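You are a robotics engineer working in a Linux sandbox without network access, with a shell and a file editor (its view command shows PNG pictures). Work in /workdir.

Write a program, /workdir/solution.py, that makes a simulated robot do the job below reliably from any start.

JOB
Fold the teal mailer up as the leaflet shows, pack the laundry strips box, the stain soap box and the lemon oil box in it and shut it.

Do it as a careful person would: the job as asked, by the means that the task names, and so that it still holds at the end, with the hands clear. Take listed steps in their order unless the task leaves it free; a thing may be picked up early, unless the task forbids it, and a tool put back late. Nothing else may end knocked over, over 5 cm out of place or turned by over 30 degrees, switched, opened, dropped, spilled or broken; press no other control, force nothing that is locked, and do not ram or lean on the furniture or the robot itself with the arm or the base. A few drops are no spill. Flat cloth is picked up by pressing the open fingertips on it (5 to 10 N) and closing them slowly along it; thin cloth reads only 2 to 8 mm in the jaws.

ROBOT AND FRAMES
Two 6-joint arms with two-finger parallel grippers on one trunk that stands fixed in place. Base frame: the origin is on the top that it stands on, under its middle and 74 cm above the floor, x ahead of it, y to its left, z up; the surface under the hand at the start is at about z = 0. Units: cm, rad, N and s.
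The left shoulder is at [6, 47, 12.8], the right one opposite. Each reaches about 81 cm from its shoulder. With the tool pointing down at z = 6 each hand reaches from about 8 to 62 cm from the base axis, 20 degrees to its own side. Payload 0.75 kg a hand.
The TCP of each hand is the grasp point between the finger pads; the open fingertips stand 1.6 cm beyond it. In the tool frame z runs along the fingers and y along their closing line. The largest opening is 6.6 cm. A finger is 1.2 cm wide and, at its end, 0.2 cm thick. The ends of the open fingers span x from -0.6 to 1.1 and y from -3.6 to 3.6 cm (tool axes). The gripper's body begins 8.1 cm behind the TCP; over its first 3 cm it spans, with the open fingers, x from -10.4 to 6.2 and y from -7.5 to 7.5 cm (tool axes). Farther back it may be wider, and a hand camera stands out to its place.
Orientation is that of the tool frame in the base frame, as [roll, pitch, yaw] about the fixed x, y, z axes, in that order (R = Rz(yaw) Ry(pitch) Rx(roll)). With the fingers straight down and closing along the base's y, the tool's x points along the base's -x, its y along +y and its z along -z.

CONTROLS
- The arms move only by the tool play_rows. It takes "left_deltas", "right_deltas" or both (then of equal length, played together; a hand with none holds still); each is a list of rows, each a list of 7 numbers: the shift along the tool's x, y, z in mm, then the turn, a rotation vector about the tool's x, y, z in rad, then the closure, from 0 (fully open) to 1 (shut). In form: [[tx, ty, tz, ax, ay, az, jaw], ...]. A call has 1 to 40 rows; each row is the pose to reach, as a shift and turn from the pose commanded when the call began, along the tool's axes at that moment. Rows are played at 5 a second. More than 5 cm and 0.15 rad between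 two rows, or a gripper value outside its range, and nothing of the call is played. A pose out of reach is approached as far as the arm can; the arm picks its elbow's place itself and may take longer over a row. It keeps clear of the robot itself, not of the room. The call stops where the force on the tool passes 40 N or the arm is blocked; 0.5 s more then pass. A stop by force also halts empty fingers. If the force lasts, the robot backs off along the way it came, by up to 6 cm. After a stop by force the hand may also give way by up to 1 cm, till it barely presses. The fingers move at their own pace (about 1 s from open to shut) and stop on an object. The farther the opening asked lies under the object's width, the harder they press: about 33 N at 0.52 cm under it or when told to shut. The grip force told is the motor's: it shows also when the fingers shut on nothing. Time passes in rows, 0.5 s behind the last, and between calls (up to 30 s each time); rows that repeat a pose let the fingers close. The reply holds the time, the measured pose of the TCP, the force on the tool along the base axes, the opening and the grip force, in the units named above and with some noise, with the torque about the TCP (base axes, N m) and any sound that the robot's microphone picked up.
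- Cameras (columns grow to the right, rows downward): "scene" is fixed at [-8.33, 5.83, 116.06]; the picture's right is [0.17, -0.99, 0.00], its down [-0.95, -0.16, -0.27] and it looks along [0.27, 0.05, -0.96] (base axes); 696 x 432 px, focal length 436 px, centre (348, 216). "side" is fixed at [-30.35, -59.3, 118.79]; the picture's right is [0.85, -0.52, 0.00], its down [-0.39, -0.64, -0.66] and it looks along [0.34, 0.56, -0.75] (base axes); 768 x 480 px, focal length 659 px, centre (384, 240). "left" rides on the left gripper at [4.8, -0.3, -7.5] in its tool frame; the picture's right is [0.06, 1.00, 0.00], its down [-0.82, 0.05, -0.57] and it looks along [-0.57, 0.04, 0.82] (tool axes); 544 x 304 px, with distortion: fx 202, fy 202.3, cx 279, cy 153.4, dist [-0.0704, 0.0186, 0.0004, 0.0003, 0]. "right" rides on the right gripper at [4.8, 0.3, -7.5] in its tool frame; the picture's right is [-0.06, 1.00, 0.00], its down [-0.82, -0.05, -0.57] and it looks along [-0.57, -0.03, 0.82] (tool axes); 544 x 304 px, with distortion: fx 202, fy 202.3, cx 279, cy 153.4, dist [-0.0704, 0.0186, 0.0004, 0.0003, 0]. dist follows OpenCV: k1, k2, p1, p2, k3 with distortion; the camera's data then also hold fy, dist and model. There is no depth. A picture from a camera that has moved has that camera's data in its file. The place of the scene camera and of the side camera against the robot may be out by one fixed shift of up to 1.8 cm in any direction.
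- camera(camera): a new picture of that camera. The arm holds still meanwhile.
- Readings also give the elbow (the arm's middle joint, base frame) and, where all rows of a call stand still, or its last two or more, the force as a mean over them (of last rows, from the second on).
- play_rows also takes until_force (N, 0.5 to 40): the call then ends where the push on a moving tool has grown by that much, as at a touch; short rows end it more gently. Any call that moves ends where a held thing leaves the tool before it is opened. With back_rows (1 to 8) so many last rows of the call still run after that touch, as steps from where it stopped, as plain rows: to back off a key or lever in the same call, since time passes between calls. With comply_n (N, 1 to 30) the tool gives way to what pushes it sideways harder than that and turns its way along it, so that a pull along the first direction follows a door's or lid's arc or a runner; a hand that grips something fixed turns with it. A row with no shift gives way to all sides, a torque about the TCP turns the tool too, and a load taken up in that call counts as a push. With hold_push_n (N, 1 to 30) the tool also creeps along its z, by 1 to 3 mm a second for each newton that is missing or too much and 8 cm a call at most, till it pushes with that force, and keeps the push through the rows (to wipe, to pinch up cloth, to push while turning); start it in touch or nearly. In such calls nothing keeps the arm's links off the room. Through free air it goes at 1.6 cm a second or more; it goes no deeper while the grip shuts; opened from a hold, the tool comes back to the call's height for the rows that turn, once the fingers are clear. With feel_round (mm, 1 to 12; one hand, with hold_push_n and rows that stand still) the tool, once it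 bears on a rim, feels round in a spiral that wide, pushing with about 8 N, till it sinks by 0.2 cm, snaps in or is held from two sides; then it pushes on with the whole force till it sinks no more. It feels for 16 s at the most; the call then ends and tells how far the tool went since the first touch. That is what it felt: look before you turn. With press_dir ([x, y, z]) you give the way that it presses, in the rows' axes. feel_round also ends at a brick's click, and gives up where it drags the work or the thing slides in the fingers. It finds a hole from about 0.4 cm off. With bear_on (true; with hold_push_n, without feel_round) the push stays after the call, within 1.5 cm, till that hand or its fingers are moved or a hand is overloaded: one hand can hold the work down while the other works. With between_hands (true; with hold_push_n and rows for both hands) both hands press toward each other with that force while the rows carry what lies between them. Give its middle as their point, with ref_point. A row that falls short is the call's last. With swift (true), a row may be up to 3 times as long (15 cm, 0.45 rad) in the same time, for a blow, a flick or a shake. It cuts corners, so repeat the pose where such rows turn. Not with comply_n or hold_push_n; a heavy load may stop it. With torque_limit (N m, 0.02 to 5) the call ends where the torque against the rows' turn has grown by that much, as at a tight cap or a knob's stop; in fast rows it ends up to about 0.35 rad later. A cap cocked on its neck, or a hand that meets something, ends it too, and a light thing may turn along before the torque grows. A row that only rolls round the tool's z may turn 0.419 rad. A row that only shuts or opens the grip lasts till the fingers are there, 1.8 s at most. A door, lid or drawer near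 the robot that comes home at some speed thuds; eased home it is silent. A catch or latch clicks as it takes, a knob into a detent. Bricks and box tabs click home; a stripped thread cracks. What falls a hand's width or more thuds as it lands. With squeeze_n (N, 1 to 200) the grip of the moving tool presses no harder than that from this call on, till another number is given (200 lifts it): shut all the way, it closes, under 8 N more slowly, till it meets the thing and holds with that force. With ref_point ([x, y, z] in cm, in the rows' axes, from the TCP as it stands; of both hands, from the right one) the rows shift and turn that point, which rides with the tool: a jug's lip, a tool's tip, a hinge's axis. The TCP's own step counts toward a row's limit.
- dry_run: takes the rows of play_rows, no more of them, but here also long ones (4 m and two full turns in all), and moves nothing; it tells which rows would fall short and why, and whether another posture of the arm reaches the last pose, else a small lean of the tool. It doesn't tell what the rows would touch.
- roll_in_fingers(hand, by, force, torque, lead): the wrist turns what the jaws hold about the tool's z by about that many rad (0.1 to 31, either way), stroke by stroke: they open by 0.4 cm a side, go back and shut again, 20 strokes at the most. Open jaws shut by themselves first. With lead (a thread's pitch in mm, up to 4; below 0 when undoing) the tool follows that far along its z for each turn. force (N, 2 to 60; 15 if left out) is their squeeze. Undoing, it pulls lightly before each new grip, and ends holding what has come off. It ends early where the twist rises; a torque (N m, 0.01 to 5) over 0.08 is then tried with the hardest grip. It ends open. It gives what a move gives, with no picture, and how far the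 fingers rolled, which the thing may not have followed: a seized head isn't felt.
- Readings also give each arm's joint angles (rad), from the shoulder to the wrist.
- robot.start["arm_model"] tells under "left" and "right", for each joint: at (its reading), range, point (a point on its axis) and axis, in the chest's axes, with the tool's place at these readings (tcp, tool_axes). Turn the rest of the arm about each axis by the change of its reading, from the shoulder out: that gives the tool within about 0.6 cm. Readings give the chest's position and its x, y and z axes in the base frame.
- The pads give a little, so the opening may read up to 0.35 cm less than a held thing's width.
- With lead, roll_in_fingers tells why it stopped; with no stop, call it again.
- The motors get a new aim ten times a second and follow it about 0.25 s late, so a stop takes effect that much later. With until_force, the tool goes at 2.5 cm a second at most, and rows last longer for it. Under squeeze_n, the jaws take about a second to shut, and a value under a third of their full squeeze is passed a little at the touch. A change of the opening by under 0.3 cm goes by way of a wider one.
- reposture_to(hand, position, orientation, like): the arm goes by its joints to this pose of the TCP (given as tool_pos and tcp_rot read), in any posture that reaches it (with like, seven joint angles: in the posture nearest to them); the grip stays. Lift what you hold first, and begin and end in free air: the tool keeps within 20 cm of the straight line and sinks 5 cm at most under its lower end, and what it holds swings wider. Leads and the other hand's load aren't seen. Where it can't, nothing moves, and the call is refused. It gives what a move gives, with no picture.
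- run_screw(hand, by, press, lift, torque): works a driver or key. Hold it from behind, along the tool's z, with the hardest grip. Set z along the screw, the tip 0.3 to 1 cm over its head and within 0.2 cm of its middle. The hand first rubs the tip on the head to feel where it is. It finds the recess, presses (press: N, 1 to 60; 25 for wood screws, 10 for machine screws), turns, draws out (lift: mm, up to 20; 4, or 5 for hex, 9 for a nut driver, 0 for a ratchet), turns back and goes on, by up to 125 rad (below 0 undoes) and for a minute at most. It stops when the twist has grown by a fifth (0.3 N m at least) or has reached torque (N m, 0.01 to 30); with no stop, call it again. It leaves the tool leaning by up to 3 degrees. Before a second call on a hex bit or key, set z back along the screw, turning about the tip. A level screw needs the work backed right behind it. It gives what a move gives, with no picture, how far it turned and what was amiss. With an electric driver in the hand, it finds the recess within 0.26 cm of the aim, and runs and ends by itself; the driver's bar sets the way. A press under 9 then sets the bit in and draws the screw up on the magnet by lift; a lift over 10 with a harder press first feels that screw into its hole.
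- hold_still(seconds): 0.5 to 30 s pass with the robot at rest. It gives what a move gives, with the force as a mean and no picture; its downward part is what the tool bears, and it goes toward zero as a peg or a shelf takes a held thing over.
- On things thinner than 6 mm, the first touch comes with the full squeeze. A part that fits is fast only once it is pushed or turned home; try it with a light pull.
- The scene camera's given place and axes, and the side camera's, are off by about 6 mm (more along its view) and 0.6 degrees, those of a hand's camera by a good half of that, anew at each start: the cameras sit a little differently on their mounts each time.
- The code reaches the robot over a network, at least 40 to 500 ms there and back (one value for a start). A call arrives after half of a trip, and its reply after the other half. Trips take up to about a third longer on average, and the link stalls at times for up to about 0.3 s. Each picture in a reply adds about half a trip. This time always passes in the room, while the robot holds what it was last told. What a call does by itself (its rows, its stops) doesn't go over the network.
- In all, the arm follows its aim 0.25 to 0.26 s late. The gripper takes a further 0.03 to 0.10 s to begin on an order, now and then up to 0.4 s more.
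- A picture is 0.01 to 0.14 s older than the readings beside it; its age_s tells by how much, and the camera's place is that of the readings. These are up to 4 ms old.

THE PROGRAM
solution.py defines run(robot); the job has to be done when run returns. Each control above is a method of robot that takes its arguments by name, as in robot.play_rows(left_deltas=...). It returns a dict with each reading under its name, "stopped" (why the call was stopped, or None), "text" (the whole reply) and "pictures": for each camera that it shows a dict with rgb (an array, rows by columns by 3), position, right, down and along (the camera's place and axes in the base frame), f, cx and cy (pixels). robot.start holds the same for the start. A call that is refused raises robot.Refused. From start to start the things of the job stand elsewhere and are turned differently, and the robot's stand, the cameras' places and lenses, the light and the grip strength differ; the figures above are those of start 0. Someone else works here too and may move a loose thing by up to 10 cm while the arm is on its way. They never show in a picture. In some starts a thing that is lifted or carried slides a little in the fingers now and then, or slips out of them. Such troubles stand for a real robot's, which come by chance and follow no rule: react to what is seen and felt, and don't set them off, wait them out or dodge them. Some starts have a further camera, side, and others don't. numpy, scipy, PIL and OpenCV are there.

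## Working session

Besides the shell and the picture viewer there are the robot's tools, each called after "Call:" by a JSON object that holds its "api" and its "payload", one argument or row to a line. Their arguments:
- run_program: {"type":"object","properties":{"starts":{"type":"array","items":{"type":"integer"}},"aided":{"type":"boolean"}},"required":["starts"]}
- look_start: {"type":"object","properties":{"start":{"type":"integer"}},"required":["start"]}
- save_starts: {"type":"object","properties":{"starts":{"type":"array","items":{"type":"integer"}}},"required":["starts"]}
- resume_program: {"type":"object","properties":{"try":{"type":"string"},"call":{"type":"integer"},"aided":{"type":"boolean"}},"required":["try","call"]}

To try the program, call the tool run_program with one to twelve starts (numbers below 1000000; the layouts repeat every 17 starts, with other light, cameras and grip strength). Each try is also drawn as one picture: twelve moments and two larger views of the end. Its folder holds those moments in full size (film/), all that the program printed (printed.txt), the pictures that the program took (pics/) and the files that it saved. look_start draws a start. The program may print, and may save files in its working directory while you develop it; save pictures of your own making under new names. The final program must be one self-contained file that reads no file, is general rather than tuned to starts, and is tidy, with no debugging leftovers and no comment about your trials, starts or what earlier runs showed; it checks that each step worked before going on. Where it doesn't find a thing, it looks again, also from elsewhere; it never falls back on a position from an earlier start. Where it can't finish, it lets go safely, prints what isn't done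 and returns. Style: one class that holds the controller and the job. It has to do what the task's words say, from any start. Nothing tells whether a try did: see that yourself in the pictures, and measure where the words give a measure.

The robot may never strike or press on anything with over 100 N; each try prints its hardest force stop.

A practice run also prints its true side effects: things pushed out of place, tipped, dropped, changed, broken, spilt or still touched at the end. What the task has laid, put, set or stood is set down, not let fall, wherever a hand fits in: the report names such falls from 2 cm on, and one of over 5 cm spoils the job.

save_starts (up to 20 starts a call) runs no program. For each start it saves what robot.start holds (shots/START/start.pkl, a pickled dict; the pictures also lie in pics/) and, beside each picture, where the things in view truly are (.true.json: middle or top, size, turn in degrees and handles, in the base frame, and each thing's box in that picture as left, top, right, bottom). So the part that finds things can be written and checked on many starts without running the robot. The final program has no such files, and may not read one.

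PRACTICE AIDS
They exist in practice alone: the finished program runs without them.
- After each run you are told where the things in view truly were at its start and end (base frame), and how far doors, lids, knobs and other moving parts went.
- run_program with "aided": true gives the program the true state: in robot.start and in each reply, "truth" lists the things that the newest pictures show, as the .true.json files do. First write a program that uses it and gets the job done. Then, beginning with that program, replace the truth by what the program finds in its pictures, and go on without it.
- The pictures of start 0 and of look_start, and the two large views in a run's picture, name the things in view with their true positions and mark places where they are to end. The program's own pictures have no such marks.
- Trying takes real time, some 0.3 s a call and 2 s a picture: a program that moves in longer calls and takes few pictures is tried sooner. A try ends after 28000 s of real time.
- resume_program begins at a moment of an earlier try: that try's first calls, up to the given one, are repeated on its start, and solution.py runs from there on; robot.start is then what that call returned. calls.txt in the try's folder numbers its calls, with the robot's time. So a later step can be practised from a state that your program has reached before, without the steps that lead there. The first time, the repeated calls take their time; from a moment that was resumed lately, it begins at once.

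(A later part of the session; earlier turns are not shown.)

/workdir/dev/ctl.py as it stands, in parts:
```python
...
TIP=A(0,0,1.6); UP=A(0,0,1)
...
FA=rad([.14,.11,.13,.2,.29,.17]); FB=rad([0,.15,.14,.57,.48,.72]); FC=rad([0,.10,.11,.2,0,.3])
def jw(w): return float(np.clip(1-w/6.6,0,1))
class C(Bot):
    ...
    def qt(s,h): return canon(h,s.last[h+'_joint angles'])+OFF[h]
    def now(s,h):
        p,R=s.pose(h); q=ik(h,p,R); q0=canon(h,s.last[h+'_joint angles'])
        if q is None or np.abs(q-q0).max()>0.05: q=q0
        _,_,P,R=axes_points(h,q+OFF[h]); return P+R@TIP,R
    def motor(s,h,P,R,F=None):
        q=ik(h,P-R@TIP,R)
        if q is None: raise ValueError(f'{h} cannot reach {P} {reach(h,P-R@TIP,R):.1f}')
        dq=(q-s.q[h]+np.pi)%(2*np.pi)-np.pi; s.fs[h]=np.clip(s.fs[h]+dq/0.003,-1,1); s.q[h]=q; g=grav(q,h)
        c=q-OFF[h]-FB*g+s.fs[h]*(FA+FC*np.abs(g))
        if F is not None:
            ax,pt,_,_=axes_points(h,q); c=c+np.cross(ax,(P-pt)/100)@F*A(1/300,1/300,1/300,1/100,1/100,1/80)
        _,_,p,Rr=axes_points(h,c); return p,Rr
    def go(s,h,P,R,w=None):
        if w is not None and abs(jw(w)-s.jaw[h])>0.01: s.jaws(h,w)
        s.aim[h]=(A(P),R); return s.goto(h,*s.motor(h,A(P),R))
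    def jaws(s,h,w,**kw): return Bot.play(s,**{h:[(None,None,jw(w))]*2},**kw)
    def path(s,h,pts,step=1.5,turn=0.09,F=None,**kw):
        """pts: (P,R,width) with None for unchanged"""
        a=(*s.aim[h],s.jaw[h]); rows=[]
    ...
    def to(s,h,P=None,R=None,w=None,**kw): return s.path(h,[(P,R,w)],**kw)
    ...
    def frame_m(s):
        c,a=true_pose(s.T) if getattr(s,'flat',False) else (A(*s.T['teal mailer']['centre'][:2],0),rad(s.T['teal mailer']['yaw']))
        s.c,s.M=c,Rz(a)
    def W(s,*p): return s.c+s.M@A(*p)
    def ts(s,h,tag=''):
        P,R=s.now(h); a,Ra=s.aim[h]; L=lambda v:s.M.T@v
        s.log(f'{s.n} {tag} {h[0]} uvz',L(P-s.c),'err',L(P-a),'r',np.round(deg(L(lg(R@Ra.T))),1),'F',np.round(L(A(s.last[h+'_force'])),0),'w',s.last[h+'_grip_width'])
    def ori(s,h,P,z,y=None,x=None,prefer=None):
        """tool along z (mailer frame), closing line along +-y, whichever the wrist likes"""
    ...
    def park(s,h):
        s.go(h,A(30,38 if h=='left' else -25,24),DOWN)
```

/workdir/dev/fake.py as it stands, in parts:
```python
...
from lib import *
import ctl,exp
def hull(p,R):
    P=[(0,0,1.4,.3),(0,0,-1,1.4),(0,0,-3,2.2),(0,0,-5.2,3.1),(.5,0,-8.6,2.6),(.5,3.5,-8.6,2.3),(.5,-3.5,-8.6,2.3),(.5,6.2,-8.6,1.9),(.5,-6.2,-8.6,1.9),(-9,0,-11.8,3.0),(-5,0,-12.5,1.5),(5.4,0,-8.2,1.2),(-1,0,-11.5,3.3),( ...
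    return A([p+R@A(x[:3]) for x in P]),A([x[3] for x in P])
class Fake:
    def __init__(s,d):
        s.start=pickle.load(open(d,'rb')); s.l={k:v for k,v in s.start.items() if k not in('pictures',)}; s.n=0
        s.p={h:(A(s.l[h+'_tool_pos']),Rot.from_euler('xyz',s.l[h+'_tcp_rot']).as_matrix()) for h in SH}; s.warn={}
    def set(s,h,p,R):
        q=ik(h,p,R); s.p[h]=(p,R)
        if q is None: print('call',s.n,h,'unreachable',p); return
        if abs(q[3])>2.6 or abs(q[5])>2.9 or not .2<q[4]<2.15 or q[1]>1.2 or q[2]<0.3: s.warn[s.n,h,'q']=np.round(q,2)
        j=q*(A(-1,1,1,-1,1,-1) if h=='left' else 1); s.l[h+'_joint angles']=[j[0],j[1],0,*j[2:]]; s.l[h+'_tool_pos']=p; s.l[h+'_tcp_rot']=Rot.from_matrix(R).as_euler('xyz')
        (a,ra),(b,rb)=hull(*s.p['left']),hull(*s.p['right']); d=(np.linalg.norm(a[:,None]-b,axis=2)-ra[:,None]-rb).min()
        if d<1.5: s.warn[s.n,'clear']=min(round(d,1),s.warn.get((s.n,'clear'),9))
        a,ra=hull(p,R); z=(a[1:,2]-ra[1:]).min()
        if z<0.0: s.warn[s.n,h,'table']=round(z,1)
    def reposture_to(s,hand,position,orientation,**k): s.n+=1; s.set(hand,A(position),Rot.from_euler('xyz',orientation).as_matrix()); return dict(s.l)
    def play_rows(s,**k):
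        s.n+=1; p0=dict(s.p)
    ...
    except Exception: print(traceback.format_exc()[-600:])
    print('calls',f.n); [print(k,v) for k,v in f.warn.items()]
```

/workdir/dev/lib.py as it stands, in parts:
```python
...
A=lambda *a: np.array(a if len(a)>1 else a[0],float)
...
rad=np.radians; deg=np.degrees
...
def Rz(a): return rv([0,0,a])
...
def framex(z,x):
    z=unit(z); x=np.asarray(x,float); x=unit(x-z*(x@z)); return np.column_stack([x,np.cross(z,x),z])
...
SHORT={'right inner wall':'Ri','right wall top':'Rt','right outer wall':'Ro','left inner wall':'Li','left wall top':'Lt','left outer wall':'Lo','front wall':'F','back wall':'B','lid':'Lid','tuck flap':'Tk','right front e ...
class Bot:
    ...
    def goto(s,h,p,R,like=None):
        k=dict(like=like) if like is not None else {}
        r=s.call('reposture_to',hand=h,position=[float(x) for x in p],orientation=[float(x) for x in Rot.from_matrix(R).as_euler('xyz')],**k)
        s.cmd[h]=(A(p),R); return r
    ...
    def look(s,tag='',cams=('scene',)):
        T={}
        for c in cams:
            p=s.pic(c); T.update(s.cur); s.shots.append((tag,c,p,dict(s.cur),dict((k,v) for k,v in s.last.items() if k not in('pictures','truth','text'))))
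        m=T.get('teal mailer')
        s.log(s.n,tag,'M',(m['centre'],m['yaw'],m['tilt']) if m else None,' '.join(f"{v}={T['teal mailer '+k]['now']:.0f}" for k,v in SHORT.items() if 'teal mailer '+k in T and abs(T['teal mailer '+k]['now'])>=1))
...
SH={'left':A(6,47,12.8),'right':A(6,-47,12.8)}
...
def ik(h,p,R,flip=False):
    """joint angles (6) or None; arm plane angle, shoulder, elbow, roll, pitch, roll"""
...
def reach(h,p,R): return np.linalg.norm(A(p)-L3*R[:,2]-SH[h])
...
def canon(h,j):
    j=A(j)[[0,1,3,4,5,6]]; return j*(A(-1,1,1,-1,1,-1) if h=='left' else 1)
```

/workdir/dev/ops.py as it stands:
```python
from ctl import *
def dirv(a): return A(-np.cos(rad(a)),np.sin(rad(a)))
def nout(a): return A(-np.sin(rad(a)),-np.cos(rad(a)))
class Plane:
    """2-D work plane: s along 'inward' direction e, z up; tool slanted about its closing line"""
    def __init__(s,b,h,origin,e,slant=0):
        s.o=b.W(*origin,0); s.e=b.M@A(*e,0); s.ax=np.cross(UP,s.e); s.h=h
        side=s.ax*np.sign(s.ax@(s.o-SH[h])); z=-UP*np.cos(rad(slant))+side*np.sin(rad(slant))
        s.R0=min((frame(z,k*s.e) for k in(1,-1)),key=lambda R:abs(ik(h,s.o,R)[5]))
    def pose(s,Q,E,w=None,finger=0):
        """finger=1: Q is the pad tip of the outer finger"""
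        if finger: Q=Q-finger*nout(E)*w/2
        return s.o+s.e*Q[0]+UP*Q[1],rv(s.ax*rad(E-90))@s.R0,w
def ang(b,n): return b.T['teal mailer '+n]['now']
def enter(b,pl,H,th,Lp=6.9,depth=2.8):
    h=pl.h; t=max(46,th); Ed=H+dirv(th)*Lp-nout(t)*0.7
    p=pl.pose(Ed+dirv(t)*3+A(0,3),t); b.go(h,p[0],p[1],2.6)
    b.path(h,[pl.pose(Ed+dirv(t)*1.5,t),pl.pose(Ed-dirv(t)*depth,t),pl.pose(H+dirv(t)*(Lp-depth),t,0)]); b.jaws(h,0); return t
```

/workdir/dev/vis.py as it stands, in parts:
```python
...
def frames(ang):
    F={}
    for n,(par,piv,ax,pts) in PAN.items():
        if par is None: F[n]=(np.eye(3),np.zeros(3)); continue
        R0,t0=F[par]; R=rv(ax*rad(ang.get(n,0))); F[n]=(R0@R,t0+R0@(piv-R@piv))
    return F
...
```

Call:
{"api": "resume_program", "payload": {
  "try": "019_start2",
  "call": 44,
  "aided": true
}}

```text
start 2: the program ran to its end; ended at 97 s after 34 calls; force stops 1, the hardest at 47 N; side effects: none; picture: runs/023_start2/film.png
truly, at the start (base frame, cm): teal mailer middle [10.8, 20.3, 0.2], turned -111.0 degrees; laundry strips box middle [27.7, -22.1, 1.7], turned -76.0 degrees; teal mailer inside top [11.2, 20.2, 0.3], turned -111.0 degrees; stain soap box middle [18.9, -24.3, 1.8], turned -76.0 degrees; lemon oil box middle [10.7, -26.4, 1.8], turned -76.0 degrees; teal mailer tuck flap middle [38.0, 9.8, 0.2], turned to -0.0 degrees (shut 90.0, open 0.0); teal mailer lid middle [29.2, 13.2, 0.2], turned to -0.0 degrees (shut 90.0, open 0.0); teal mailer right lid wing middle [25.0, 2.1, 0.2], turned to 0.0 degrees (shut 90.0, open 0.0); teal mailer left lid wing middle [33.6, 24.2, 0.2], turned to 0.0 degrees (shut 90.0, open 0.0); teal mailer back wall middle [20.1, 16.7, 0.2], turned to -0.0 degrees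 (shut 90.0, open 0.0); small black board middle [19.2, -24.3, 0.5], turned -76.0 degrees; teal mailer right back ear middle [15.3, 4.8, 0.2], turned to 0.0 degrees (shut 90.0, open 0.0); teal mailer left back ear middle [24.6, 28.8, 0.2], turned to 0.0 degrees (shut 90.0, open 0.0); teal mailer right outer wall middle [5.8, 7.4, 0.2], turned to 0.0 degrees (shut 90.0, open 0.0); teal mailer left outer wall middle [15.9, 33.3, 0.2], turned to 0.0 degrees (shut 90.0, open 0.0); teal mailer right wall top middle [4.4, 3.8, 0.2], turned to 0.0 degrees (shut 90.0, open 0.0)
truly, at the end (base frame, cm): teal mailer middle [28.7, 10.8, 0.2], turned -99.0 degrees; laundry strips box middle [27.9, -22.5, 1.7], turned -77.0 degrees; teal mailer inside top [29.1, 10.8, 0.3], turned -99.0 degrees; stain soap box middle [19.0, -24.6, 1.8], turned -77.0 degrees; lemon oil box middle [10.7, -26.5, 1.8], turned -77.0 degrees; teal mailer left inner wall middle [32.2, 32.2, 0.2], turned to 0.0 degrees (shut 90.0, open 0.0); teal mailer left front ear middle [23.3, 24.8, 3.4], turned to -1.1 degrees (shut 90.0, open 0.0); teal mailer left wall top middle [31.6, 28.4, 0.2], turned to 0.0 degrees (shut 90.0, open 0.0); small black board middle [19.3, -24.5, 0.5], turned -77.0 degrees; teal mailer left outer wall middle [30.9, 24.5, 0.2], turned to 0.1 degrees (shut 90.0, open 0.0); teal mailer left lid wing middle [46.7, 19.9, 9.2], turned to 0.3 degrees (shut 90.0, open 0.0); teal mailer left back ear middle [39.6, 22.1, 2.5], turned to 0.3 degrees (shut 90.0, open 0.0); teal mailer right inner wall middle [25.2, -10.5, 0.2], turned to -0.0 degrees (shut 90.0, open 0.0); teal mailer right lid wing middle [42.9, -3.5, 9.2], turned to 0.4 degrees (shut 90.0, open 0.0); teal mailer right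 wall top middle [25.8, -6.7, 0.2], turned to 0.0 degrees (shut 90.0, open 0.0); teal mailer right back ear middle [35.4, -3.3, 2.5], turned to 0.3 degrees (shut 90.0, open 0.0)
truly, parts that move: teal mailer tuck flap turns from 90 (shut) to 0 (open) degrees: -0 at the start, -0 to -0 on the way, -0 at the end; teal mailer lid turns from 90 (shut) to 0 (open) degrees: -0 at the start, -0.3 to 0.4 on the way, -0.3 at the end; teal mailer right lid wing turns from 90 (shut) to 0 (open) degrees: 0 at the start, 0 to 0.4 on the way, 0.4 at the end; teal mailer left lid wing turns from 90 (shut) to 0 (open) degrees: 0 at the start, 0 to 0.3 on the way, 0.3 at the end; teal mailer back wall turns from 90 (shut) to 0 (open) degrees: -0 at the start, -0.1 to 98.1 on the way, 42.6 at the end; teal mailer right back ear turns from 90 (shut) to 0 (open) degrees: 0 at the start, 0 to 0.3 on the way, 0.3 at the end; teal mailer left back ear turns from 90 (shut) to 0 (open) degrees: 0 at the start, 0 to 0.3 on the way, 0.3 at the end; teal mailer right outer wall turns from 90 (shut) to 0 (open) degrees: 0 at the start, 0 to 0.7 on the way, 0 at the end
```

```bash
cd /workdir; python dev/view.py -k side -n 3 -w 440 -s 60
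```

```text
/workdir/runs/023_start2
2 start M ([25.8, 13.9, 0.2], -104.0, 0) F=21
  STOPPED 5 play_rows stopped in row 8 (left hand): the force on the tool passed its limit at 47 N (the readings are from after the stop); the commanded pose is now the measured one
8 pinched M ([27.0, 13.0, 0.2], -103.0, 0) F=53
12 hold r uvz [ 1.01 10.04  0.27] err [ 0.01 -0.26 -0.28] r [-0.7 -0.2 -0.2] F [ 3.  1. 12.] w 0.0
16  l uvz [-2.17 10.87 16.49] err [-0.17  0.2   3.55] r [ 1.2 -2.8  2.7] F [-6. -4. 29.] w 0.37
17 128 M ([34.4, 10.8, 6.5], -101.0, 93) F=37 B=93
18  l uvz [-2.15 10.33 13.69] err [-0.15  0.07  2.86] r [-0.7 -1.7  2.9] F [-5. -6. 24.] w 1.61
19 140 M ([33.2, 11.1, 6.5], -101.0, 82) F=86 B=82
22 down M ([28.6, 12.2, 0.2], -100.0, 0) F=52 B=43
23  l uvz [-1.16 -3.88  4.7 ] err [0.84 0.92 1.77] r [ 1.2 -3.3  1.5] F [-1.  4. 18.] w 0.23
25 120 M ([28.5, 11.2, 0.2], -100.0, 0) F=119 B=43
26  l uvz [-1.35 -3.62  3.64] err [0.65 0.4  1.34] r [ 0.3 -2.6  1.2] F [ 0.  2. 14.] w 0.23
28 138 M ([27.5, 11.5, 0.2], -101.0, 0) F=138 B=42 eRF=-3 eLF=-3
34 end M ([28.7, 10.8, 0.2], -99.0, 0) eLF=-1
```

View /workdir/tmp/v.png

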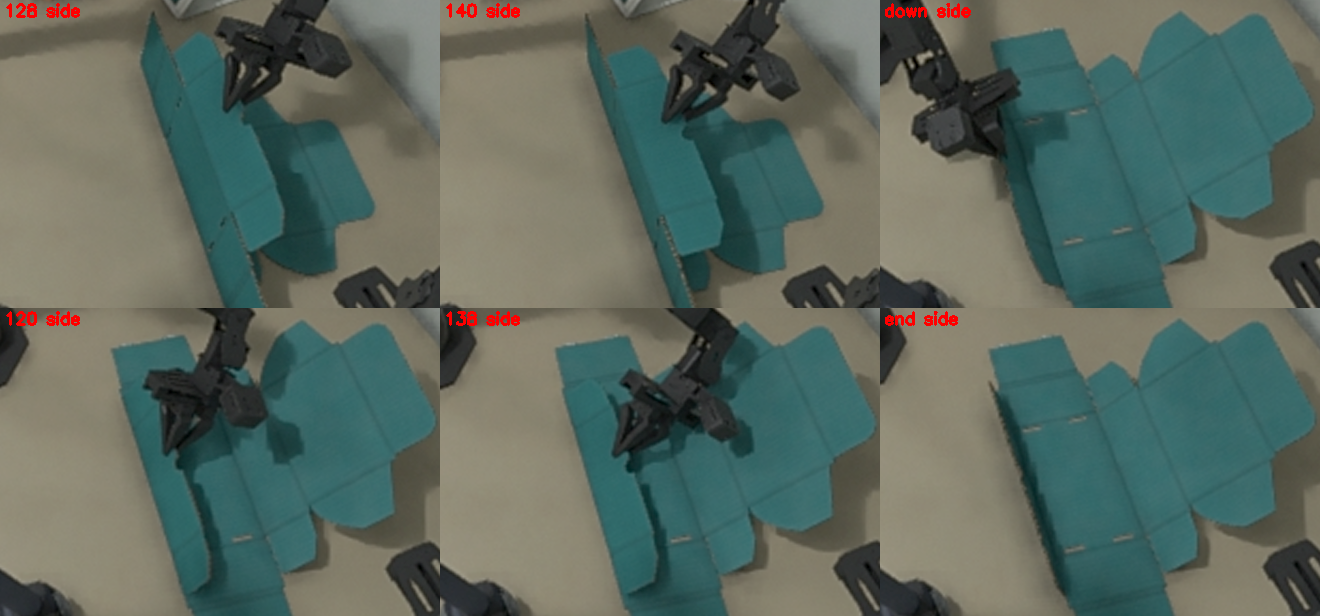

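```bash
cd /workdir; cat > dev/exp.py <<'E'
from ops import *
def go(b):
    L,Rr='left','right'
    b.look('start',('left','scene')); b.frame_m(); W=b.W
    u0=2; pl=Plane(b,L,(u0,0),(0,1),slant=22); O=A(6.4,0.15); Pb=lambda be:O+12.8*dirv(be)
    r=4.1; t=enter(b,pl,Pb(0),ang(b,'front wall'))
    b.path(L,[pl.pose(Pb(0)+dirv(a)*r,a) for a in np.linspace(t,60,4)])
    b.path(L,[pl.pose(Pb(0)+dirv(60)*r-A(5,0),60)])
    b.look('pinched'); b.frame_m(); pl=Plane(b,L,(u0,0),(0,1),slant=22)
    P=W(8,17,0.55); Rh=b.ori(Rr,P,(-0.74,-0.2,-0.64),x=(0.2,-0.74,0),prefer=(0.2,-0.74,0))
    b.go(Rr,P+6*UP,Rh,0); b.to(Rr,P+1*UP); b.to(Rr,P,F=A(0,0,-10),step=0.4); b.ts(Rr,'hold')
    E=lambda be:np.interp(be,[0,100,140],[60,100,125])
    pin=lambda be:pl.pose(Pb(be)+dirv(E(be))*r,E(be))
    sw=lambda a,c:b.path(L,[pin(x) for x in np.linspace(a,c,int(abs(a-c)/5)+2)[1:]])
    for a,c in((0,70),(70,100),(100,120)): sw(a,c); b.ts(L); b.look(str(c),('side','scene'))
    b.path(Rr,[(P+0.7*UP,),(P+0.7*UP+b.M@A(9,4,0),),(P+b.M@A(22,8,10),)]); b.park(Rr)
    for a,c in((120,130),(130,142)): sw(a,c); b.ts(L); b.look(str(c),('side',))
    sw(142,0); b.look('down',('side','scene')); b.frame_m(); pl=Plane(b,L,(u0,0),(0,1),slant=22)
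    fr=lambda a,c:b.path(L,[pl.pose(Pb(0)+dirv(x)*r,x) for x in np.linspace(a,c,int(abs(a-c)/5)+2)[1:]])
    for a,c in((60,120),(120,138)): fr(a,c); b.ts(L); b.look(str(c),('side','scene'))
    fr(138,72); b.jaws(L,3); b.to(L,*pl.pose(Pb(0)+dirv(72)*12,72)[:2]); b.park(L); b.look('end',('side','scene'))
E
python dev/fake.py f2.pkl
```

```text
          ~~~~~~^^^^^^^^^^^^^^^^^^^^^^^^^^^^^^^^^^^^^^^^^^^^^^^^^^^^^^^^^^^^
  File "/workdir/dev/ctl.py", line 39, in path
    for j in range(1,n+1): rows.append((*s.motor(h,a[0]+(b[0]-a[0])*j/n,a[1]@rv(d*j/n),F),a[2]+(b[2]-a[2])*j/n))
                                         ~~~~~~~^^^^^^^^^^^^^^^^^^^^^^^^^^^^^^^^^^^^^^^^^
  File "/workdir/dev/ctl.py", line 23, in motor
    if q is None: raise ValueError(f'{h} cannot reach {P} {reach(h,P-R@TIP,R):.1f}')
                  ^^^^^^^^^^^^^^^^^^^^^^^^^^^^^^^^^^^^^^^^^^^^^^^^^^^^^^^^^^^^^^^^^^
ValueError: left cannot reach [41.42  7.57 13.55] 60.7

calls 24
(13, 'right', 'table') -0.4
```

Call:
{"api": "resume_program", "payload": {
  "try": "019_start2",
  "call": 44,
  "aided": true
}}

```text
start 2: the program ran to its end; ended at 101 s after 43 calls; force stops 0; side effects: none; picture: runs/024_start2/film.png
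truly, at the start (base frame, cm): teal mailer middle [10.8, 20.3, 0.2], turned -111.0 degrees; laundry strips box middle [27.7, -22.1, 1.7], turned -76.0 degrees; teal mailer inside top [11.2, 20.2, 0.3], turned -111.0 degrees; stain soap box middle [18.9, -24.3, 1.8], turned -76.0 degrees; lemon oil box middle [10.7, -26.4, 1.8], turned -76.0 degrees; teal mailer tuck flap middle [38.0, 9.8, 0.2], turned to -0.0 degrees (shut 90.0, open 0.0); teal mailer lid middle [29.2, 13.2, 0.2], turned to -0.0 degrees (shut 90.0, open 0.0); teal mailer right lid wing middle [25.0, 2.1, 0.2], turned to 0.0 degrees (shut 90.0, open 0.0); teal mailer left lid wing middle [33.6, 24.2, 0.2], turned to 0.0 degrees (shut 90.0, open 0.0); teal mailer back wall middle [20.1, 16.7, 0.2], turned to -0.0 degrees (shut 90.0, open 0.0); small black board middle [19.2, -24.3, 0.5], turned -76.0 degrees; teal mailer right back ear middle [15.3, 4.8, 0.2], turned to 0.0 degrees (shut 90.0, open 0.0); teal mailer left back ear middle [24.6, 28.8, 0.2], turned to 0.0 degrees (shut 90.0, open 0.0); teal mailer right outer wall middle [5.8, 7.4, 0.2], turned to 0.0 degrees (shut 90.0, open 0.0); teal mailer left outer wall middle [15.9, 33.3, 0.2], turned to 0.0 degrees (shut 90.0, open 0.0); teal mailer right wall top middle [4.4, 3.8, 0.2], turned to 0.0 degrees (shut 90.0, open 0.0)
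truly, at the end (base frame, cm): teal mailer middle [22.2, 14.0, 0.2], turned -103.0 degrees; laundry strips box middle [27.7, -22.1, 1.7], turned -76.0 degrees; teal mailer inside top [22.6, 13.9, 0.3], turned -103.0 degrees; stain soap box middle [18.9, -24.3, 1.8], turned -76.0 degrees; lemon oil box middle [10.7, -26.4, 1.8], turned -76.0 degrees; teal mailer left lid wing middle [39.3, 22.3, 10.7], turned to 0.3 degrees (shut 90.0, open 0.0); teal mailer left inner wall middle [27.1, 35.1, 0.2], turned to -0.1 degrees (shut 90.0, open 0.0); teal mailer left back ear middle [33.5, 24.6, 2.8], turned to 0.0 degrees (shut 90.0, open 0.0); teal mailer left wall top middle [26.3, 31.4, 0.2], turned to -0.0 degrees (shut 90.0, open 0.0); teal mailer left front ear middle [17.7, 28.3, 3.3], turned to -1.2 degrees (shut 90.0, open 0.0); small black board middle [19.2, -24.3, 0.5], turned -76.0 degrees; teal mailer left outer wall middle [25.4, 27.6, 0.2], turned to 0.0 degrees (shut 90.0, open 0.0); teal mailer right lid wing middle [33.9, -0.9, 10.7], turned to 0.6 degrees (shut 90.0, open 0.0); teal mailer lid middle [36.5, 10.7, 10.6], turned to 0.0 degrees (shut 90.0, open 0.0); teal mailer tuck flap middle [42.2, 9.4, 18.0], turned to 0.0 degrees (shut 90.0, open 0.0); orange t-shirt middle [33.6, 62.3, 3.1]
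truly, parts that move: teal mailer tuck flap turns from 90 (shut) to 0 (open) degrees: -0 at the start, -0 to -0 on the way, 0 at the end; teal mailer lid turns from 90 (shut) to 0 (open) degrees: -0 at the start, -0.2 to 2.4 on the way, 0 at the end; teal mailer right lid wing turns from 90 (shut) to 0 (open) degrees: 0 at the start, 0 to 0.6 on the way, 0.6 at the end; teal mailer left lid wing turns from 90 (shut) to 0 (open) degrees: 0 at the start, 0 to 0.3 on the way, 0.3 at the end; teal mailer back wall turns from 90 (shut) to 0 (open) degrees: -0 at the start, -0 to 137.3 on the way, 51.6 at the end; teal mailer right back ear turns from 90 (shut) to 0 (open) degrees: 0 at the start, -0.5 to 0.5 on the way, 0 at the end; teal mailer left back ear turns from 90 (shut) to 0 (open) degrees: 0 at the start, 0 to 0.2 on the way, 0 at the end; teal mailer right outer wall turns from 90 (shut) to 0 (open) degrees: 0 at the start, -1.9 to 1.4 on the way, 0 at the end
```

```bash
cd /workdir; python dev/view.py -k side -n 3 -w 440 -s 60
```

```text
/workdir/runs/024_start2
2 start M ([25.8, 13.9, 0.2], -104.0, 0) F=21
9 pinched M ([21.7, 15.0, 0.1], -103.0, 0) F=56
13 hold r uvz [ 8.2  16.74  0.31] err [ 0.2  -0.26 -0.24] r [-0.6 -0.4 -0.3] F [ 3. -0. 13.] w 0.0
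14  l uvz [ 2.02  1.5  16.59] err [ 0.02 -0.38  0.31] r [-0.6 -0.3  0.8] F [-6. -7.  4.] w 0.2
16 70 M ([25.6, 13.8, 6.1], -102.0, 66) F=25 B=66
17  l uvz [ 1.68  9.61 17.32] err [-0.32  0.28  0.52] r [-0.2 -0.4  1.5] F [-6. -4.  6.] w 0.2
19 100 M ([29.1, 13.1, 6.5], -102.0, 99) Ro=1 F=4 B=99
20  l uvz [ 1.46 14.67 15.51] err [-0.54  0.3   0.49] r [ 0.2 -0.2  1.4] F [-5. -3.  4.] w 0.2
22 120 M ([31.2, 12.6, 5.8], -102.0, 120) F=-5 B=119
25  l uvz [ 1.79 16.83 14.06] err [-0.21  0.23  0.51] r [ 0.3 -0.3  0.7] F [-3. -5.  4.] w 0.19
26 130 M ([32.0, 12.1, 5.2], -103.0, 129) F=-9 B=129
27  l uvz [ 1.75 19.   12.29] err [-0.25  0.16  0.9 ] r [ 0.3 -0.5  1. ] F [-5. -5.  8.] w 0.18
28 142 M ([32.8, 11.9, 4.6], -103.0, 140) Ro=-2 Lo=-2 F=-12 B=137 Lid=2
31 down M ([22.1, 14.5, 0.2], -103.0, 0) F=57 B=58
32  l uvz [ 2.23 -3.74  4.23] err [0.23 0.61 0.53] r [ 0.8 -1.   0.7] F [-1.  1.  7.] w 0.22
34 120 M ([22.6, 14.0, 0.2], -103.0, 0) F=118 B=59
35  l uvz [ 2.14 -2.99  3.31] err [0.14 0.36 0.41] r [ 0.4 -1.   0.2] F [-2. -2.  6.] w 0.22
37 138 M ([22.2, 14.1, 0.2], -103.0, 0) F=137 B=52 eRF=-2 eLF=-2
43 end M ([22.2, 14.0, 0.2], -103.0, 0) eLF=-1
```

View /workdir/tmp/v.png

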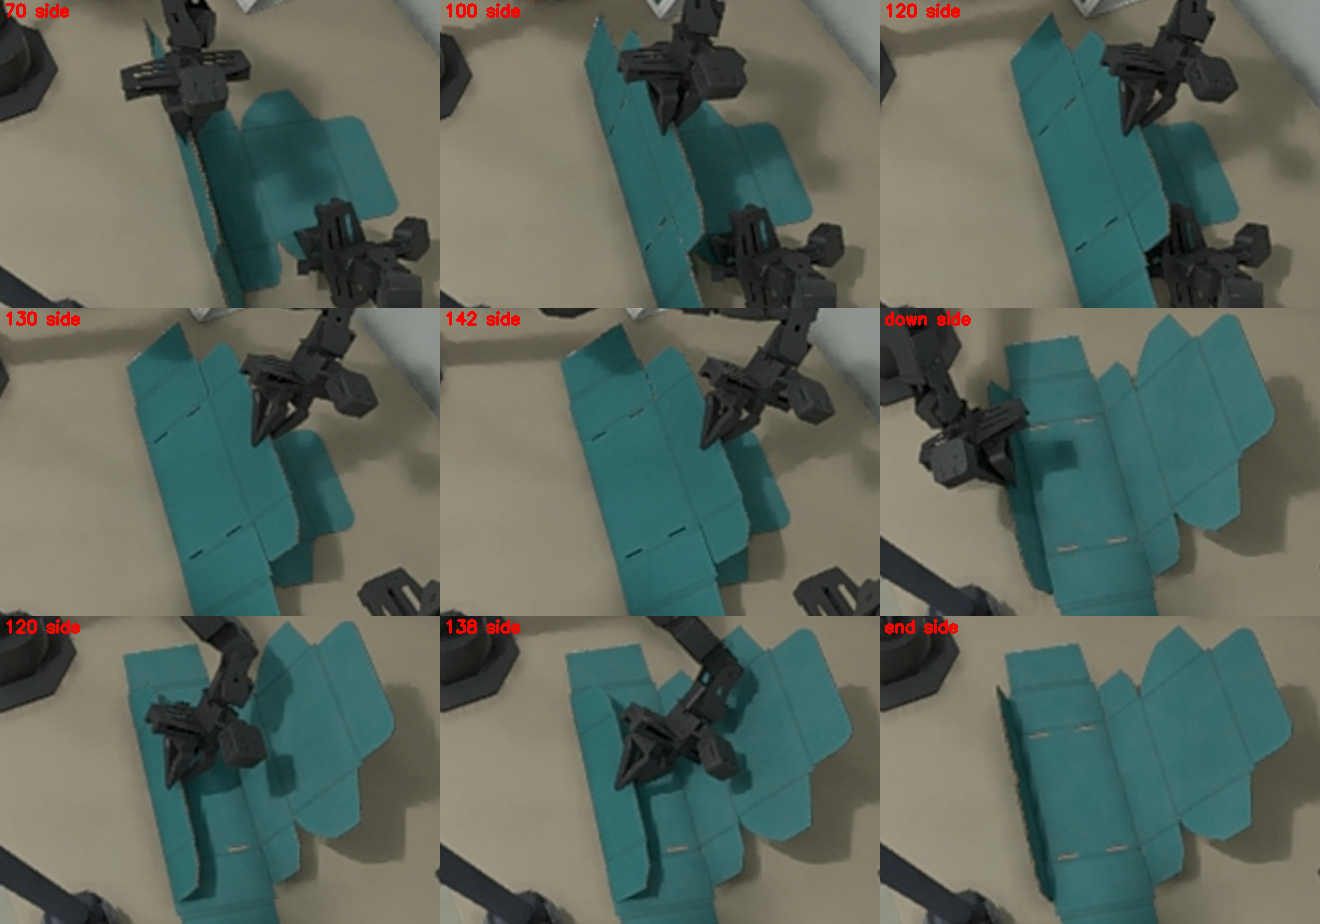

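```bash
cd /workdir; cat >> dev/ops.py <<'E'
HAND={1:'right',-1:'left'}
def hold(b,s,u,v,lean=35,f=10):
    """hand of side s presses the base at (u,v), leaning out to its own side"""
    h=HAND[s]; P=b.W(u,v,0.55); z=(-s*np.sin(rad(lean)),0.08,-np.cos(rad(lean))); R=b.ori(h,P,z,x=(0,1,0),prefer=(0,1,0))
    b.go(h,P-R[:,2]*14,R,0); b.path(h,[(P+1*UP,)],step=2.5); b.to(h,P,F=A(0,0,-f),step=0.4); b.ts(h,'hold')
def leave(b,h,d=14):
    P,R=b.aim[h]; b.path(h,[(P+UP,),(P+UP-R[:,2]*d,)],step=2.5); b.park(h)
def ear(b,s,k,th,top=150,r=4.2,hh=3.2):
    """side s, k=+1 back / -1 front"""
    h=HAND[s]; H=A(s*10,k*6.4,0.15); w=A(0,k*np.cos(rad(th)),np.sin(rad(th))); n=A(0,-k*np.sin(rad(th)),np.cos(rad(th))); e0=A(s,0,0); pts=[]; R=None
    for ph in np.linspace(-25,top,15):
        P=b.W(*(H+hh*w+r*(np.cos(rad(ph))*e0+np.sin(rad(ph))*n)))
        if k>0: az=rad(np.interp(ph,[30,top],[0,60])); el=rad(np.interp(ph,[30,top],[38,55])); z=A(-s*np.cos(az)*np.cos(el),np.sin(az)*np.cos(el),-np.sin(el)); x=A(0,0,-1)
        else: z=A(-s*0.3,np.interp(ph,[60,top],[0.5,0]),-1); x=A(-s,0,0)
        pts.append((P,b.M@framex(z,x)))
    P,R=pts[0]; b.go(h,P-R[:,2]*6+UP*2,R,0); b.path(h,[(P-R[:,2]*4,R)]+pts,step=1.2); b.ts(h,'ear'); b.look('ear',('scene',))
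    P,R=pts[-1]; b.path(h,pts[-2:-7:-1]+[(pts[-6][0]+b.M@A(s*3,0,0),),(pts[-6][0]+b.M@A(s*8,0,8),)])
E
cat > dev/exp.py <<'E'
from ops import *
def go(b):
    b.look('start',('left','scene','right')); b.frame_m(); F=b.T.get('teal mailer front wall',{'now':71})['now']; B=b.T.get('teal mailer back wall',{'now':52})['now']
    for s in(1,-1):
        hold(b,-s,-s*3,0)
        ear(b,s,1,B); ear(b,s,-1,F)
        b.park(HAND[s]); leave(b,HAND[-s]); b.look('done',('scene','side')); b.frame_m()
E
cat > dev/mkf.py <<'E'
"""fake start from the last look of a run"""
import sys,pickle,glob
S=pickle.load(open(glob.glob(f'/workdir/runs/{int(sys.argv[1]):03d}_*')[0]+'/shots.pkl','rb')); T={}
for s in S: T.update(s[3])
d=dict(S[-1][4]); d['truth']=list(T.values()); pickle.dump(d,open('/workdir/tmp/fake.pkl','wb'))
E
python dev/mkf.py 24; python dev/fake.py; tail -2 runs/024_start2/calls.txt | cut -c1-150
```

```text
calls 36
(5, 'left', 'q') [-0.49 -0.41  2.44 -0.69  0.93 -3.06]
(6, 'left', 'q') [-0.71 -0.14  2.49 -0.91  0.59 -2.93]
(9, 'right', 'q') [ 1.24  0.27  2.03 -1.49  0.16  1.65]
(13, 'right', 'q') [1.33 0.64 1.31 0.04 0.9  3.14]
(15, 'right', 'q') [ 1.4   0.57  1.45 -0.27  0.84 -2.93]
(17, 'left', 'q') [-0.49 -0.43  2.4  -0.67  0.97 -3.1 ]
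(23, 'right', 'table') -0.3
(25, 'left', 'q') [-0.94 -0.07  2.44  0.54  0.14 -0.66]
(27, 'left', 'q') [-0.75 -0.18  2.56 -1.09  0.15  1.32]
(29, 'left', 'q') [-0.93 -0.13  2.65 -0.05  0.14 -2.16]
(31, 'left', 'q') [-0.8  -0.2   2.72 -0.32  0.15 -1.77]
86 100.4 s camera
87 100.5 s camera
```

```bash
cd /workdir; python -c "
import pickle
s=pickle.load(open('shots/2/start.pkl','rb'))
m=s['arm_model']
for h in('left','right'):
    a=m[h]
    print(h, a if not isinstance(a,dict) else [(j['at'],j['range'],j['axis']) for j in a['joints']])
"
```

```text
Traceback (most recent call last):
  File "<string>", line 7, in <module>
    print(h, a if not isinstance(a,dict) else [(j['at'],j['range'],j['axis']) for j in a['joints']])
                                                                                       ~^^^^^^^^^^
KeyError: 'joints'
```

```bash
cd /workdir; python -c "
import pickle
s=pickle.load(open('shots/2/start.pkl','rb'))
print(s['arm_model'])
"
```

```text
{'left': {'at': [0.93777, 0.45902, 0.0, 0.88925, 0.00105, 1.80991, 0.93218], 'range': [[-3.05433, 3.05433], [-1.81514, 1.22173], [0.0, 0.0], [0.03491, 3.10669], [-3.05433, 3.05433], [-1.8326, 2.19911], [-3.05433, 3.05433]], 'point': [[6.0, 47.0, -4.8], [6.0, 47.0, 0.0], [6.0, 47.0, 0.0], [17.02, 31.98, 24.26], [28.56, 16.25, 28.67], [34.33, 8.39, 30.88], [34.22, 8.52, 20.41]], 'axis': [[0.0, 0.0, -1.0], [0.8063, 0.5915, 0.0], [0.0, 0.0, 0.0], [0.8063, 0.5915, 0.0], [-0.577, 0.7864, -0.2206], [0.8064, 0.5914, -0.001], [0.0107, -0.0129, 0.9999]], 'slides': [False, False, False, False, False, False, False], 'tcp': [34.12, 8.64, 10.91], 'tool_axes': [[-0.9999, 0.005, 0.01], [0.0051, 0.9999, 0.0128], [-0.0099, 0.0129, -0.9999]]}, 'right': {'at': [0.86237, 0.00244, 0.0, 1.43152, 0.00035, 1.72247, 0.85783], 'range':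 [[-3.05433, 3.05433], [-1.81514, 1.22173], [0.0, 0.0], [0.03491, 3.10669], [-3.05433, 3.05433], [-1.8326, 2.19911], [-3.05433, 3.05433]], 'point': [[6.0, -47.0, -4.8], [6.0, -47.0, 0.0], [6.0, -47.0, 0.0], [9.92, -42.42, 29.99], [22.81, -27.38, 32.72], [29.26, -19.85, 34.08], [29.16, -19.97, 23.61]], 'axis': [[0.0, 0.0, 1.0], [-0.7594, 0.6507, 0.0], [0.0, 0.0, 0.0], [-0.7594, 0.6507, 0.0], [0.6446, 0.7523, 0.1365], [-0.7594, 0.6506, 0.0004], [-0.0099, -0.011, -0.9999]], 'slides': [False, False, False, False, False, False, False], 'tcp': [29.07, -20.07, 14.11], 'tool_axes': [[-1.0, -0.0037, 0.0091], [-0.0038, 0.9999, -0.0109], [-0.0091, -0.011, -0.9999]]}}
```

```bash
cd /workdir; python - <<'E'
import re
s=open('dev/ctl.py').read()
s=s.replace('''    def now(s,h):
        p,R=s.pose(h); q=ik(h,p,R); q0=canon(h,s.last[h+'_joint angles'])
''','''    def now(s,h):
        p,R=s.pose(h); q0=canon(h,s.last[h+'_joint angles']); q=ikn(h,p,R,q0)
''')
s=s.replace("q=ik(h,P-R@TIP,R)\n        if q is None: raise ValueError(f'{h} cannot reach {P} {reach","q=ikn(h,P-R@TIP,R,s.q[h])\n        if q is None: raise ValueError(f'{h} cannot reach {P} {reach")
s=s.replace('''    def go(s,h,P,R,w=None):
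        if w is not None and abs(jw(w)-s.jaw[h])>0.01: s.jaws(h,w)
        s.aim[h]=(A(P),R); return s.goto(h,*s.motor(h,A(P),R))''','''    def go(s,h,P,R,w=None):
        if w is not None and abs(jw(w)-s.jaw[h])>0.01: s.jaws(h,w)
        q=ikn(h,A(P)-R@TIP,R,np.zeros(6)*A(1,1,1,1,1,1),(0,0,0,1,0,0.5))
        if q is None: raise ValueError(f'{h} cannot reach {P} {reach(h,A(P)-R@TIP,R):.1f}')
        s.fs[h]=np.clip(s.fs[h]+(q-s.q[h])/0.003,-1,1); s.q[h]=q; j=q*(A(-1,1,1,-1,1,-1) if h=='left' else 1)
        s.aim[h]=(A(P),R); return s.goto(h,*s.motor(h,A(P),R),like=[float(x) for x in(j[0],j[1],0,*j[2:])])''')
s=s.replace("def jw(w)",'''def ikn(h,p,R,q0,w=(0,0,0,1,1,1)):
    c=[ik(h,p,R,f) for f in(False,True)]
    return None if c[0] is None else min(c,key=lambda q:np.abs(q-q0)@A(w)+(9 if q[4]<-1.8 else 0))
def jw(w)''')
open('dev/ctl.py','w').write(s)
s=open('dev/fake.py').read()
s=s.replace("import ctl,exp","import ctl,exp,vis")
s=s.replace("s.warn={}\n","""s.warn={}
        s.q={h:canon(h,s.l[h+'_joint angles']) for h in SH}
        T={t['name']:t for t in s.l['truth']}; m=T['teal mailer']; s.c,s.M=A(*m['centre'][:2],0),Rz(rad(m['yaw']))
        s.ang={v:T['teal mailer '+k]['now'] for k,v in SHORT.items() if 'teal mailer '+k in T}
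    def card(s,h,p,R):
        a,ra=hull(p,R); a=(a[1:]-s.c)@s.M; ra=ra[1:]
        for n,(Rp,t) in vis.frames(s.ang).items():
            x=(a-t)@Rp; poly=vis.PAN[n][3][:,:2].astype(np.float32)
            for i in np.where(np.abs(x[:,2]-.15)<ra)[0]:
                d=np.hypot(max(0,-cv2.pointPolygonTest(poly,(float(x[i,0]),float(x[i,1])),True)),x[i,2]-.15)-ra[i]
                if d<-0.2 and i>0: s.warn[s.n,h,n]=min((round(float(d),1),int(i)+1),s.warn.get((s.n,h,n),(9,0)))
""")
s=s.replace("    def set(s,h,p,R):\n        q=ik(h,p,R); s.p[h]=(p,R)","    def set(s,h,p,R,like=None):\n        q=ctl.ikn(h,p,R,s.q[h] if like is None else canon(h,like)); s.p[h]=(p,R); s.card(h,p,R)")
s=s.replace("        if abs(q[3])>2.6 or abs(q[5])>2.9 or not .2<q[4]<2.15","        jump=like is None and np.abs(q-s.q[h]).max()>0.5; s.q[h]=q\n        if jump or abs(q[3])>2.9 or abs(q[5])>2.9 or not .25<abs(q[4])<2.15")
s=s.replace("Rot.from_euler('xyz',orientation).as_matrix()); return","Rot.from_euler('xyz',orientation).as_matrix(),k.get('like')); return")
s=s.replace("[print(k,v) for k,v in f.warn.items()]","print('; '.join(f\"{' '.join(map(str,k))} {v}\" for k,v in f.warn.items()))")
open('dev/fake.py','w').write(s)
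s=open('dev/ops.py').read()
s=s.replace("R=b.ori(h,P,z,x=(0,1,0),prefer=(0,1,0))","R=b.M@framex(z,(0,0,-1))").replace("lean=35","lean=25")
s=s.replace("x=A(-s,0,0)","x=A(s,0,0)").replace("np.interp(ph,[60,top],[0.5,0])","np.interp(ph,[60,top],[0.35,0])").replace("A(-s*0.3,","A(-s*0.2,")
open('dev/ops.py','w').write(s)
E
python dev/fake.py
```

```text
calls 36
6 left F (-0.8, 2); 7 left F (-2.0, 3); 9 right q [ 1.27  0.28  1.99  1.87 -0.2  -1.66]; 9 clear 0.5; 11 clear 1.2; 13 right eRF (-2.2, 2); 13 right F (-2.2, 2); 13 clear -4.2; 15 clear -3.0; 15 right F (-1.4, 2); 15 right eRF (-1.6, 2); 23 right F (-1.4, 3); 25 left eLB (-0.7, 2); 25 left q [-0.94 -0.07  2.44  0.54  0.14 -0.66]; 27 left q [-0.7  -0.19  2.57 -1.22  0.22  1.52]; 29 left eLF (-2.1, 2); 29 left q [-0.95 -0.17  2.65  0.23  0.24  0.7 ]; 29 left F (-2.1, 2); 29 clear -1.1; 31 left F (-2.1, 2); 31 clear -0.5; 31 left eLF (-2.2, 2)
```

```bash
cd /workdir; python - <<'E'
s=open('dev/ops.py').read()
s=s.replace("R=b.M@framex(z,(0,0,-1))","R=b.M@framex(z,(s*0.7,1,0))").replace("lean=25","lean=32").replace("x=A(s,0,0)","x=A(0.3*s,1,0)")
s=s.replace("az=rad(np.interp(ph,[30,top],[0,60])); el=rad(np.interp(ph,[30,top],[38,55]))","az=rad(np.interp(ph,[30,top],[0,65])); el=rad(np.interp(ph,[20,70,top],[36,62,62]))")
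open('dev/ops.py','w').write(s)
s=open('dev/mkf.py').read()
s=s.replace("d=dict(","sys.path.insert(0,'/workdir/dev'); from lib import SHORT\nfor k,v in SHORT.items():\n    for a in sys.argv[2:]:\n        if a.split('=')[0]==v: T['teal mailer '+k]=dict(name='teal mailer '+k,now=float(a.split('=')[1]))\nd=dict(")
open('dev/mkf.py','w').write(s)
E
sed -i 's/hold(b,-s,-s\*3,0)/hold(b,-s,-s*5.5,0)/' dev/exp.py
python dev/mkf.py 24 F=71 B=52; python dev/fake.py
```

```text
calls 36
6 left q [-0.74 -0.03  2.48 -0.96  0.49  2.91]; 7 left q [-0.74  0.01  2.51 -1.02  0.46  2.98]; 9 right q [ 1.19  0.27  1.95 -0.08  0.26  0.14]; 13 right eRF (-0.3, 2); 17 left q [-0.74 -0.05  2.48 -0.96  0.5   2.91]; 23 right table -0.1; 25 left eLB (-0.6, 2); 29 left eLF (-0.6, 2)
```

```bash
cd /workdir; sed -i 's/(s\*0.7,1,0)/(s*1.2,1,0)/' dev/ops.py; python dev/fake.py
```

```text
calls 36
9 right q [ 1.19  0.27  1.95 -0.08  0.26  0.14]; 13 right eRF (-0.3, 2); 23 right table -0.1; 25 left eLB (-0.6, 2); 29 left eLF (-0.6, 2)
```

Call:
{"api": "resume_program", "payload": {
  "try": "024_start2",
  "call": 87,
  "aided": true
}}

```text
start 2: the program ran to its end; ended at 169 s after 36 calls; force stops 0; side effects: none; picture: runs/025_start2/film.png
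truly, at the start (base frame, cm): teal mailer middle [10.8, 20.3, 0.2], turned -111.0 degrees; laundry strips box middle [27.7, -22.1, 1.7], turned -76.0 degrees; teal mailer inside top [11.2, 20.2, 0.3], turned -111.0 degrees; stain soap box middle [18.9, -24.3, 1.8], turned -76.0 degrees; lemon oil box middle [10.7, -26.4, 1.8], turned -76.0 degrees; teal mailer tuck flap middle [38.0, 9.8, 0.2], turned to -0.0 degrees (shut 90.0, open 0.0); teal mailer lid middle [29.2, 13.2, 0.2], turned to -0.0 degrees (shut 90.0, open 0.0); teal mailer right lid wing middle [25.0, 2.1, 0.2], turned to 0.0 degrees (shut 90.0, open 0.0); teal mailer left lid wing middle [33.6, 24.2, 0.2], turned to 0.0 degrees (shut 90.0, open 0.0); teal mailer back wall middle [20.1, 16.7, 0.2], turned to -0.0 degrees (shut 90.0, open 0.0); small black board middle [19.2, -24.3, 0.5], turned -76.0 degrees; teal mailer right back ear middle [15.3, 4.8, 0.2], turned to 0.0 degrees (shut 90.0, open 0.0); teal mailer left back ear middle [24.6, 28.8, 0.2], turned to 0.0 degrees (shut 90.0, open 0.0); teal mailer right outer wall middle [5.8, 7.4, 0.2], turned to 0.0 degrees (shut 90.0, open 0.0); teal mailer left outer wall middle [15.9, 33.3, 0.2], turned to 0.0 degrees (shut 90.0, open 0.0); teal mailer right wall top middle [4.4, 3.8, 0.2], turned to 0.0 degrees (shut 90.0, open 0.0)
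truly, at the end (base frame, cm): teal mailer middle [22.4, 13.9, 0.2], turned -102.0 degrees; laundry strips box middle [27.7, -22.1, 1.7], turned -76.0 degrees; teal mailer inside top [22.8, 13.8, 0.3], turned -102.0 degrees; stain soap box middle [18.9, -24.3, 1.8], turned -76.0 degrees; lemon oil box middle [10.7, -26.4, 1.8], turned -76.0 degrees; teal mailer left lid wing middle [39.0, 22.4, 10.9], turned to 0.3 degrees (shut 90.0, open 0.0); teal mailer left inner wall middle [27.0, 35.0, 0.2], turned to 0.0 degrees (shut 90.0, open 0.0); teal mailer left back ear middle [30.6, 22.8, 4.6], turned to 81.6 degrees (shut 90.0, open 0.0); teal mailer left wall top middle [26.2, 31.3, 0.2], turned to 0.0 degrees (shut 90.0, open 0.0); small black board middle [19.2, -24.3, 0.5], turned -76.0 degrees; teal mailer left front ear middle [17.8, 28.1, 3.4], turned to 1.1 degrees (shut 90.0, open 0.0); teal mailer left outer wall middle [25.4, 27.5, 0.2], turned to -0.0 degrees (shut 90.0, open 0.0); teal mailer right lid wing middle [33.9, -0.8, 10.9], turned to 0.7 degrees (shut 90.0, open 0.0); teal mailer lid middle [36.4, 10.8, 10.8], turned to -0.3 degrees (shut 90.0, open 0.0); teal mailer tuck flap middle [42.0, 9.6, 18.4], turned to 0.0 degrees (shut 90.0, open 0.0); orange t-shirt middle [33.6, 62.3, 3.1]
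truly, parts that move: teal mailer tuck flap turns from 90 (shut) to 0 (open) degrees: -0 at the start, -0 to -0 on the way, 0 at the end; teal mailer lid turns from 90 (shut) to 0 (open) degrees: -0 at the start, -0.3 to 2.3 on the way, -0.3 at the end; teal mailer right lid wing turns from 90 (shut) to 0 (open) degrees: 0 at the start, 0 to 0.7 on the way, 0.7 at the end; teal mailer left lid wing turns from 90 (shut) to 0 (open) degrees: 0 at the start, 0 to 0.3 on the way, 0.3 at the end; teal mailer back wall turns from 90 (shut) to 0 (open) degrees: -0 at the start, -0 to 137.3 on the way, 53.4 at the end; teal mailer right back ear turns from 90 (shut) to 0 (open) degrees: 0 at the start, -0.5 to 44.4 on the way, 18.9 at the end; teal mailer left back ear turns from 90 (shut) to 0 (open) degrees: 0 at the start, 0 to 159.3 on the way, 81.6 at the end; teal mailer right outer wall turns from 90 (shut) to 0 (open) degrees: 0 at the start, -1.9 to 1.6 on the way, 0 at the end
```

```bash
cd /workdir; python dev/view.py -k side,scene -n 3 -w 440 -s 50
```

```text
/workdir/runs/025_start2
3 start M ([22.3, 14.1, 0.2], -103.0, 0) eLF=-1
7 hold l uvz [-5.49 -0.05  0.81] err [ 0.01 -0.05  0.26] r [ 0.3 -0.2 -0.2] F [-8. -6. 23.] w 0.0
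9 ear r uvz [13.65  6.47  4.13] err [ 7.28 -0.25  0.17] r [10.7 16.3 61.2] F [ 1.  0. -1.] w 0.0
10 ear M ([22.5, 13.9, 0.2], -102.0, 0) F=70 B=56 eLF=-1 eRB=44
13 ear r uvz [ 6.36 -5.09  3.93] err [-0.    0.36  0.07] r [ 0.2 -0.  -0.1] F [ 7.  0. -2.] w 0.0
14 ear M ([22.5, 13.9, 0.2], -102.0, 0) F=59 B=59 eRF=149 eLF=-2 eRB=19
20 done M ([22.5, 13.9, 0.2], -102.0, 0) eLF=-2
23 hold r uvz [5.6  1.15 0.51] err [ 0.1   1.15 -0.04] r [ 0.4 -0.2 -1. ] F [ 3.  1. 17.] w 0.0
25 ear l uvz [-6.43  6.8   3.99] err [-0.07  0.09  0.03] r [ 0.1 -0.1  0.1] F [-3. -2.  0.] w 0.0
26 ear M ([22.5, 14.0, 0.2], -102.0, 0) F=68 B=56 eRF=78 eRB=19 eLB=159
29 ear l uvz [-13.85  -9.4    3.37] err [-7.49 -3.95 -0.49] r [18.5 -0.2  4.2] F [ 1. -0.  3.] w 0.0
30 ear M ([22.5, 14.0, 0.2], -102.0, 0) F=70 B=53 eRF=76 eLF=4 eRB=19
36 done M ([22.4, 13.9, 0.2], -102.0, 0) eLF=1 eLB=82
```

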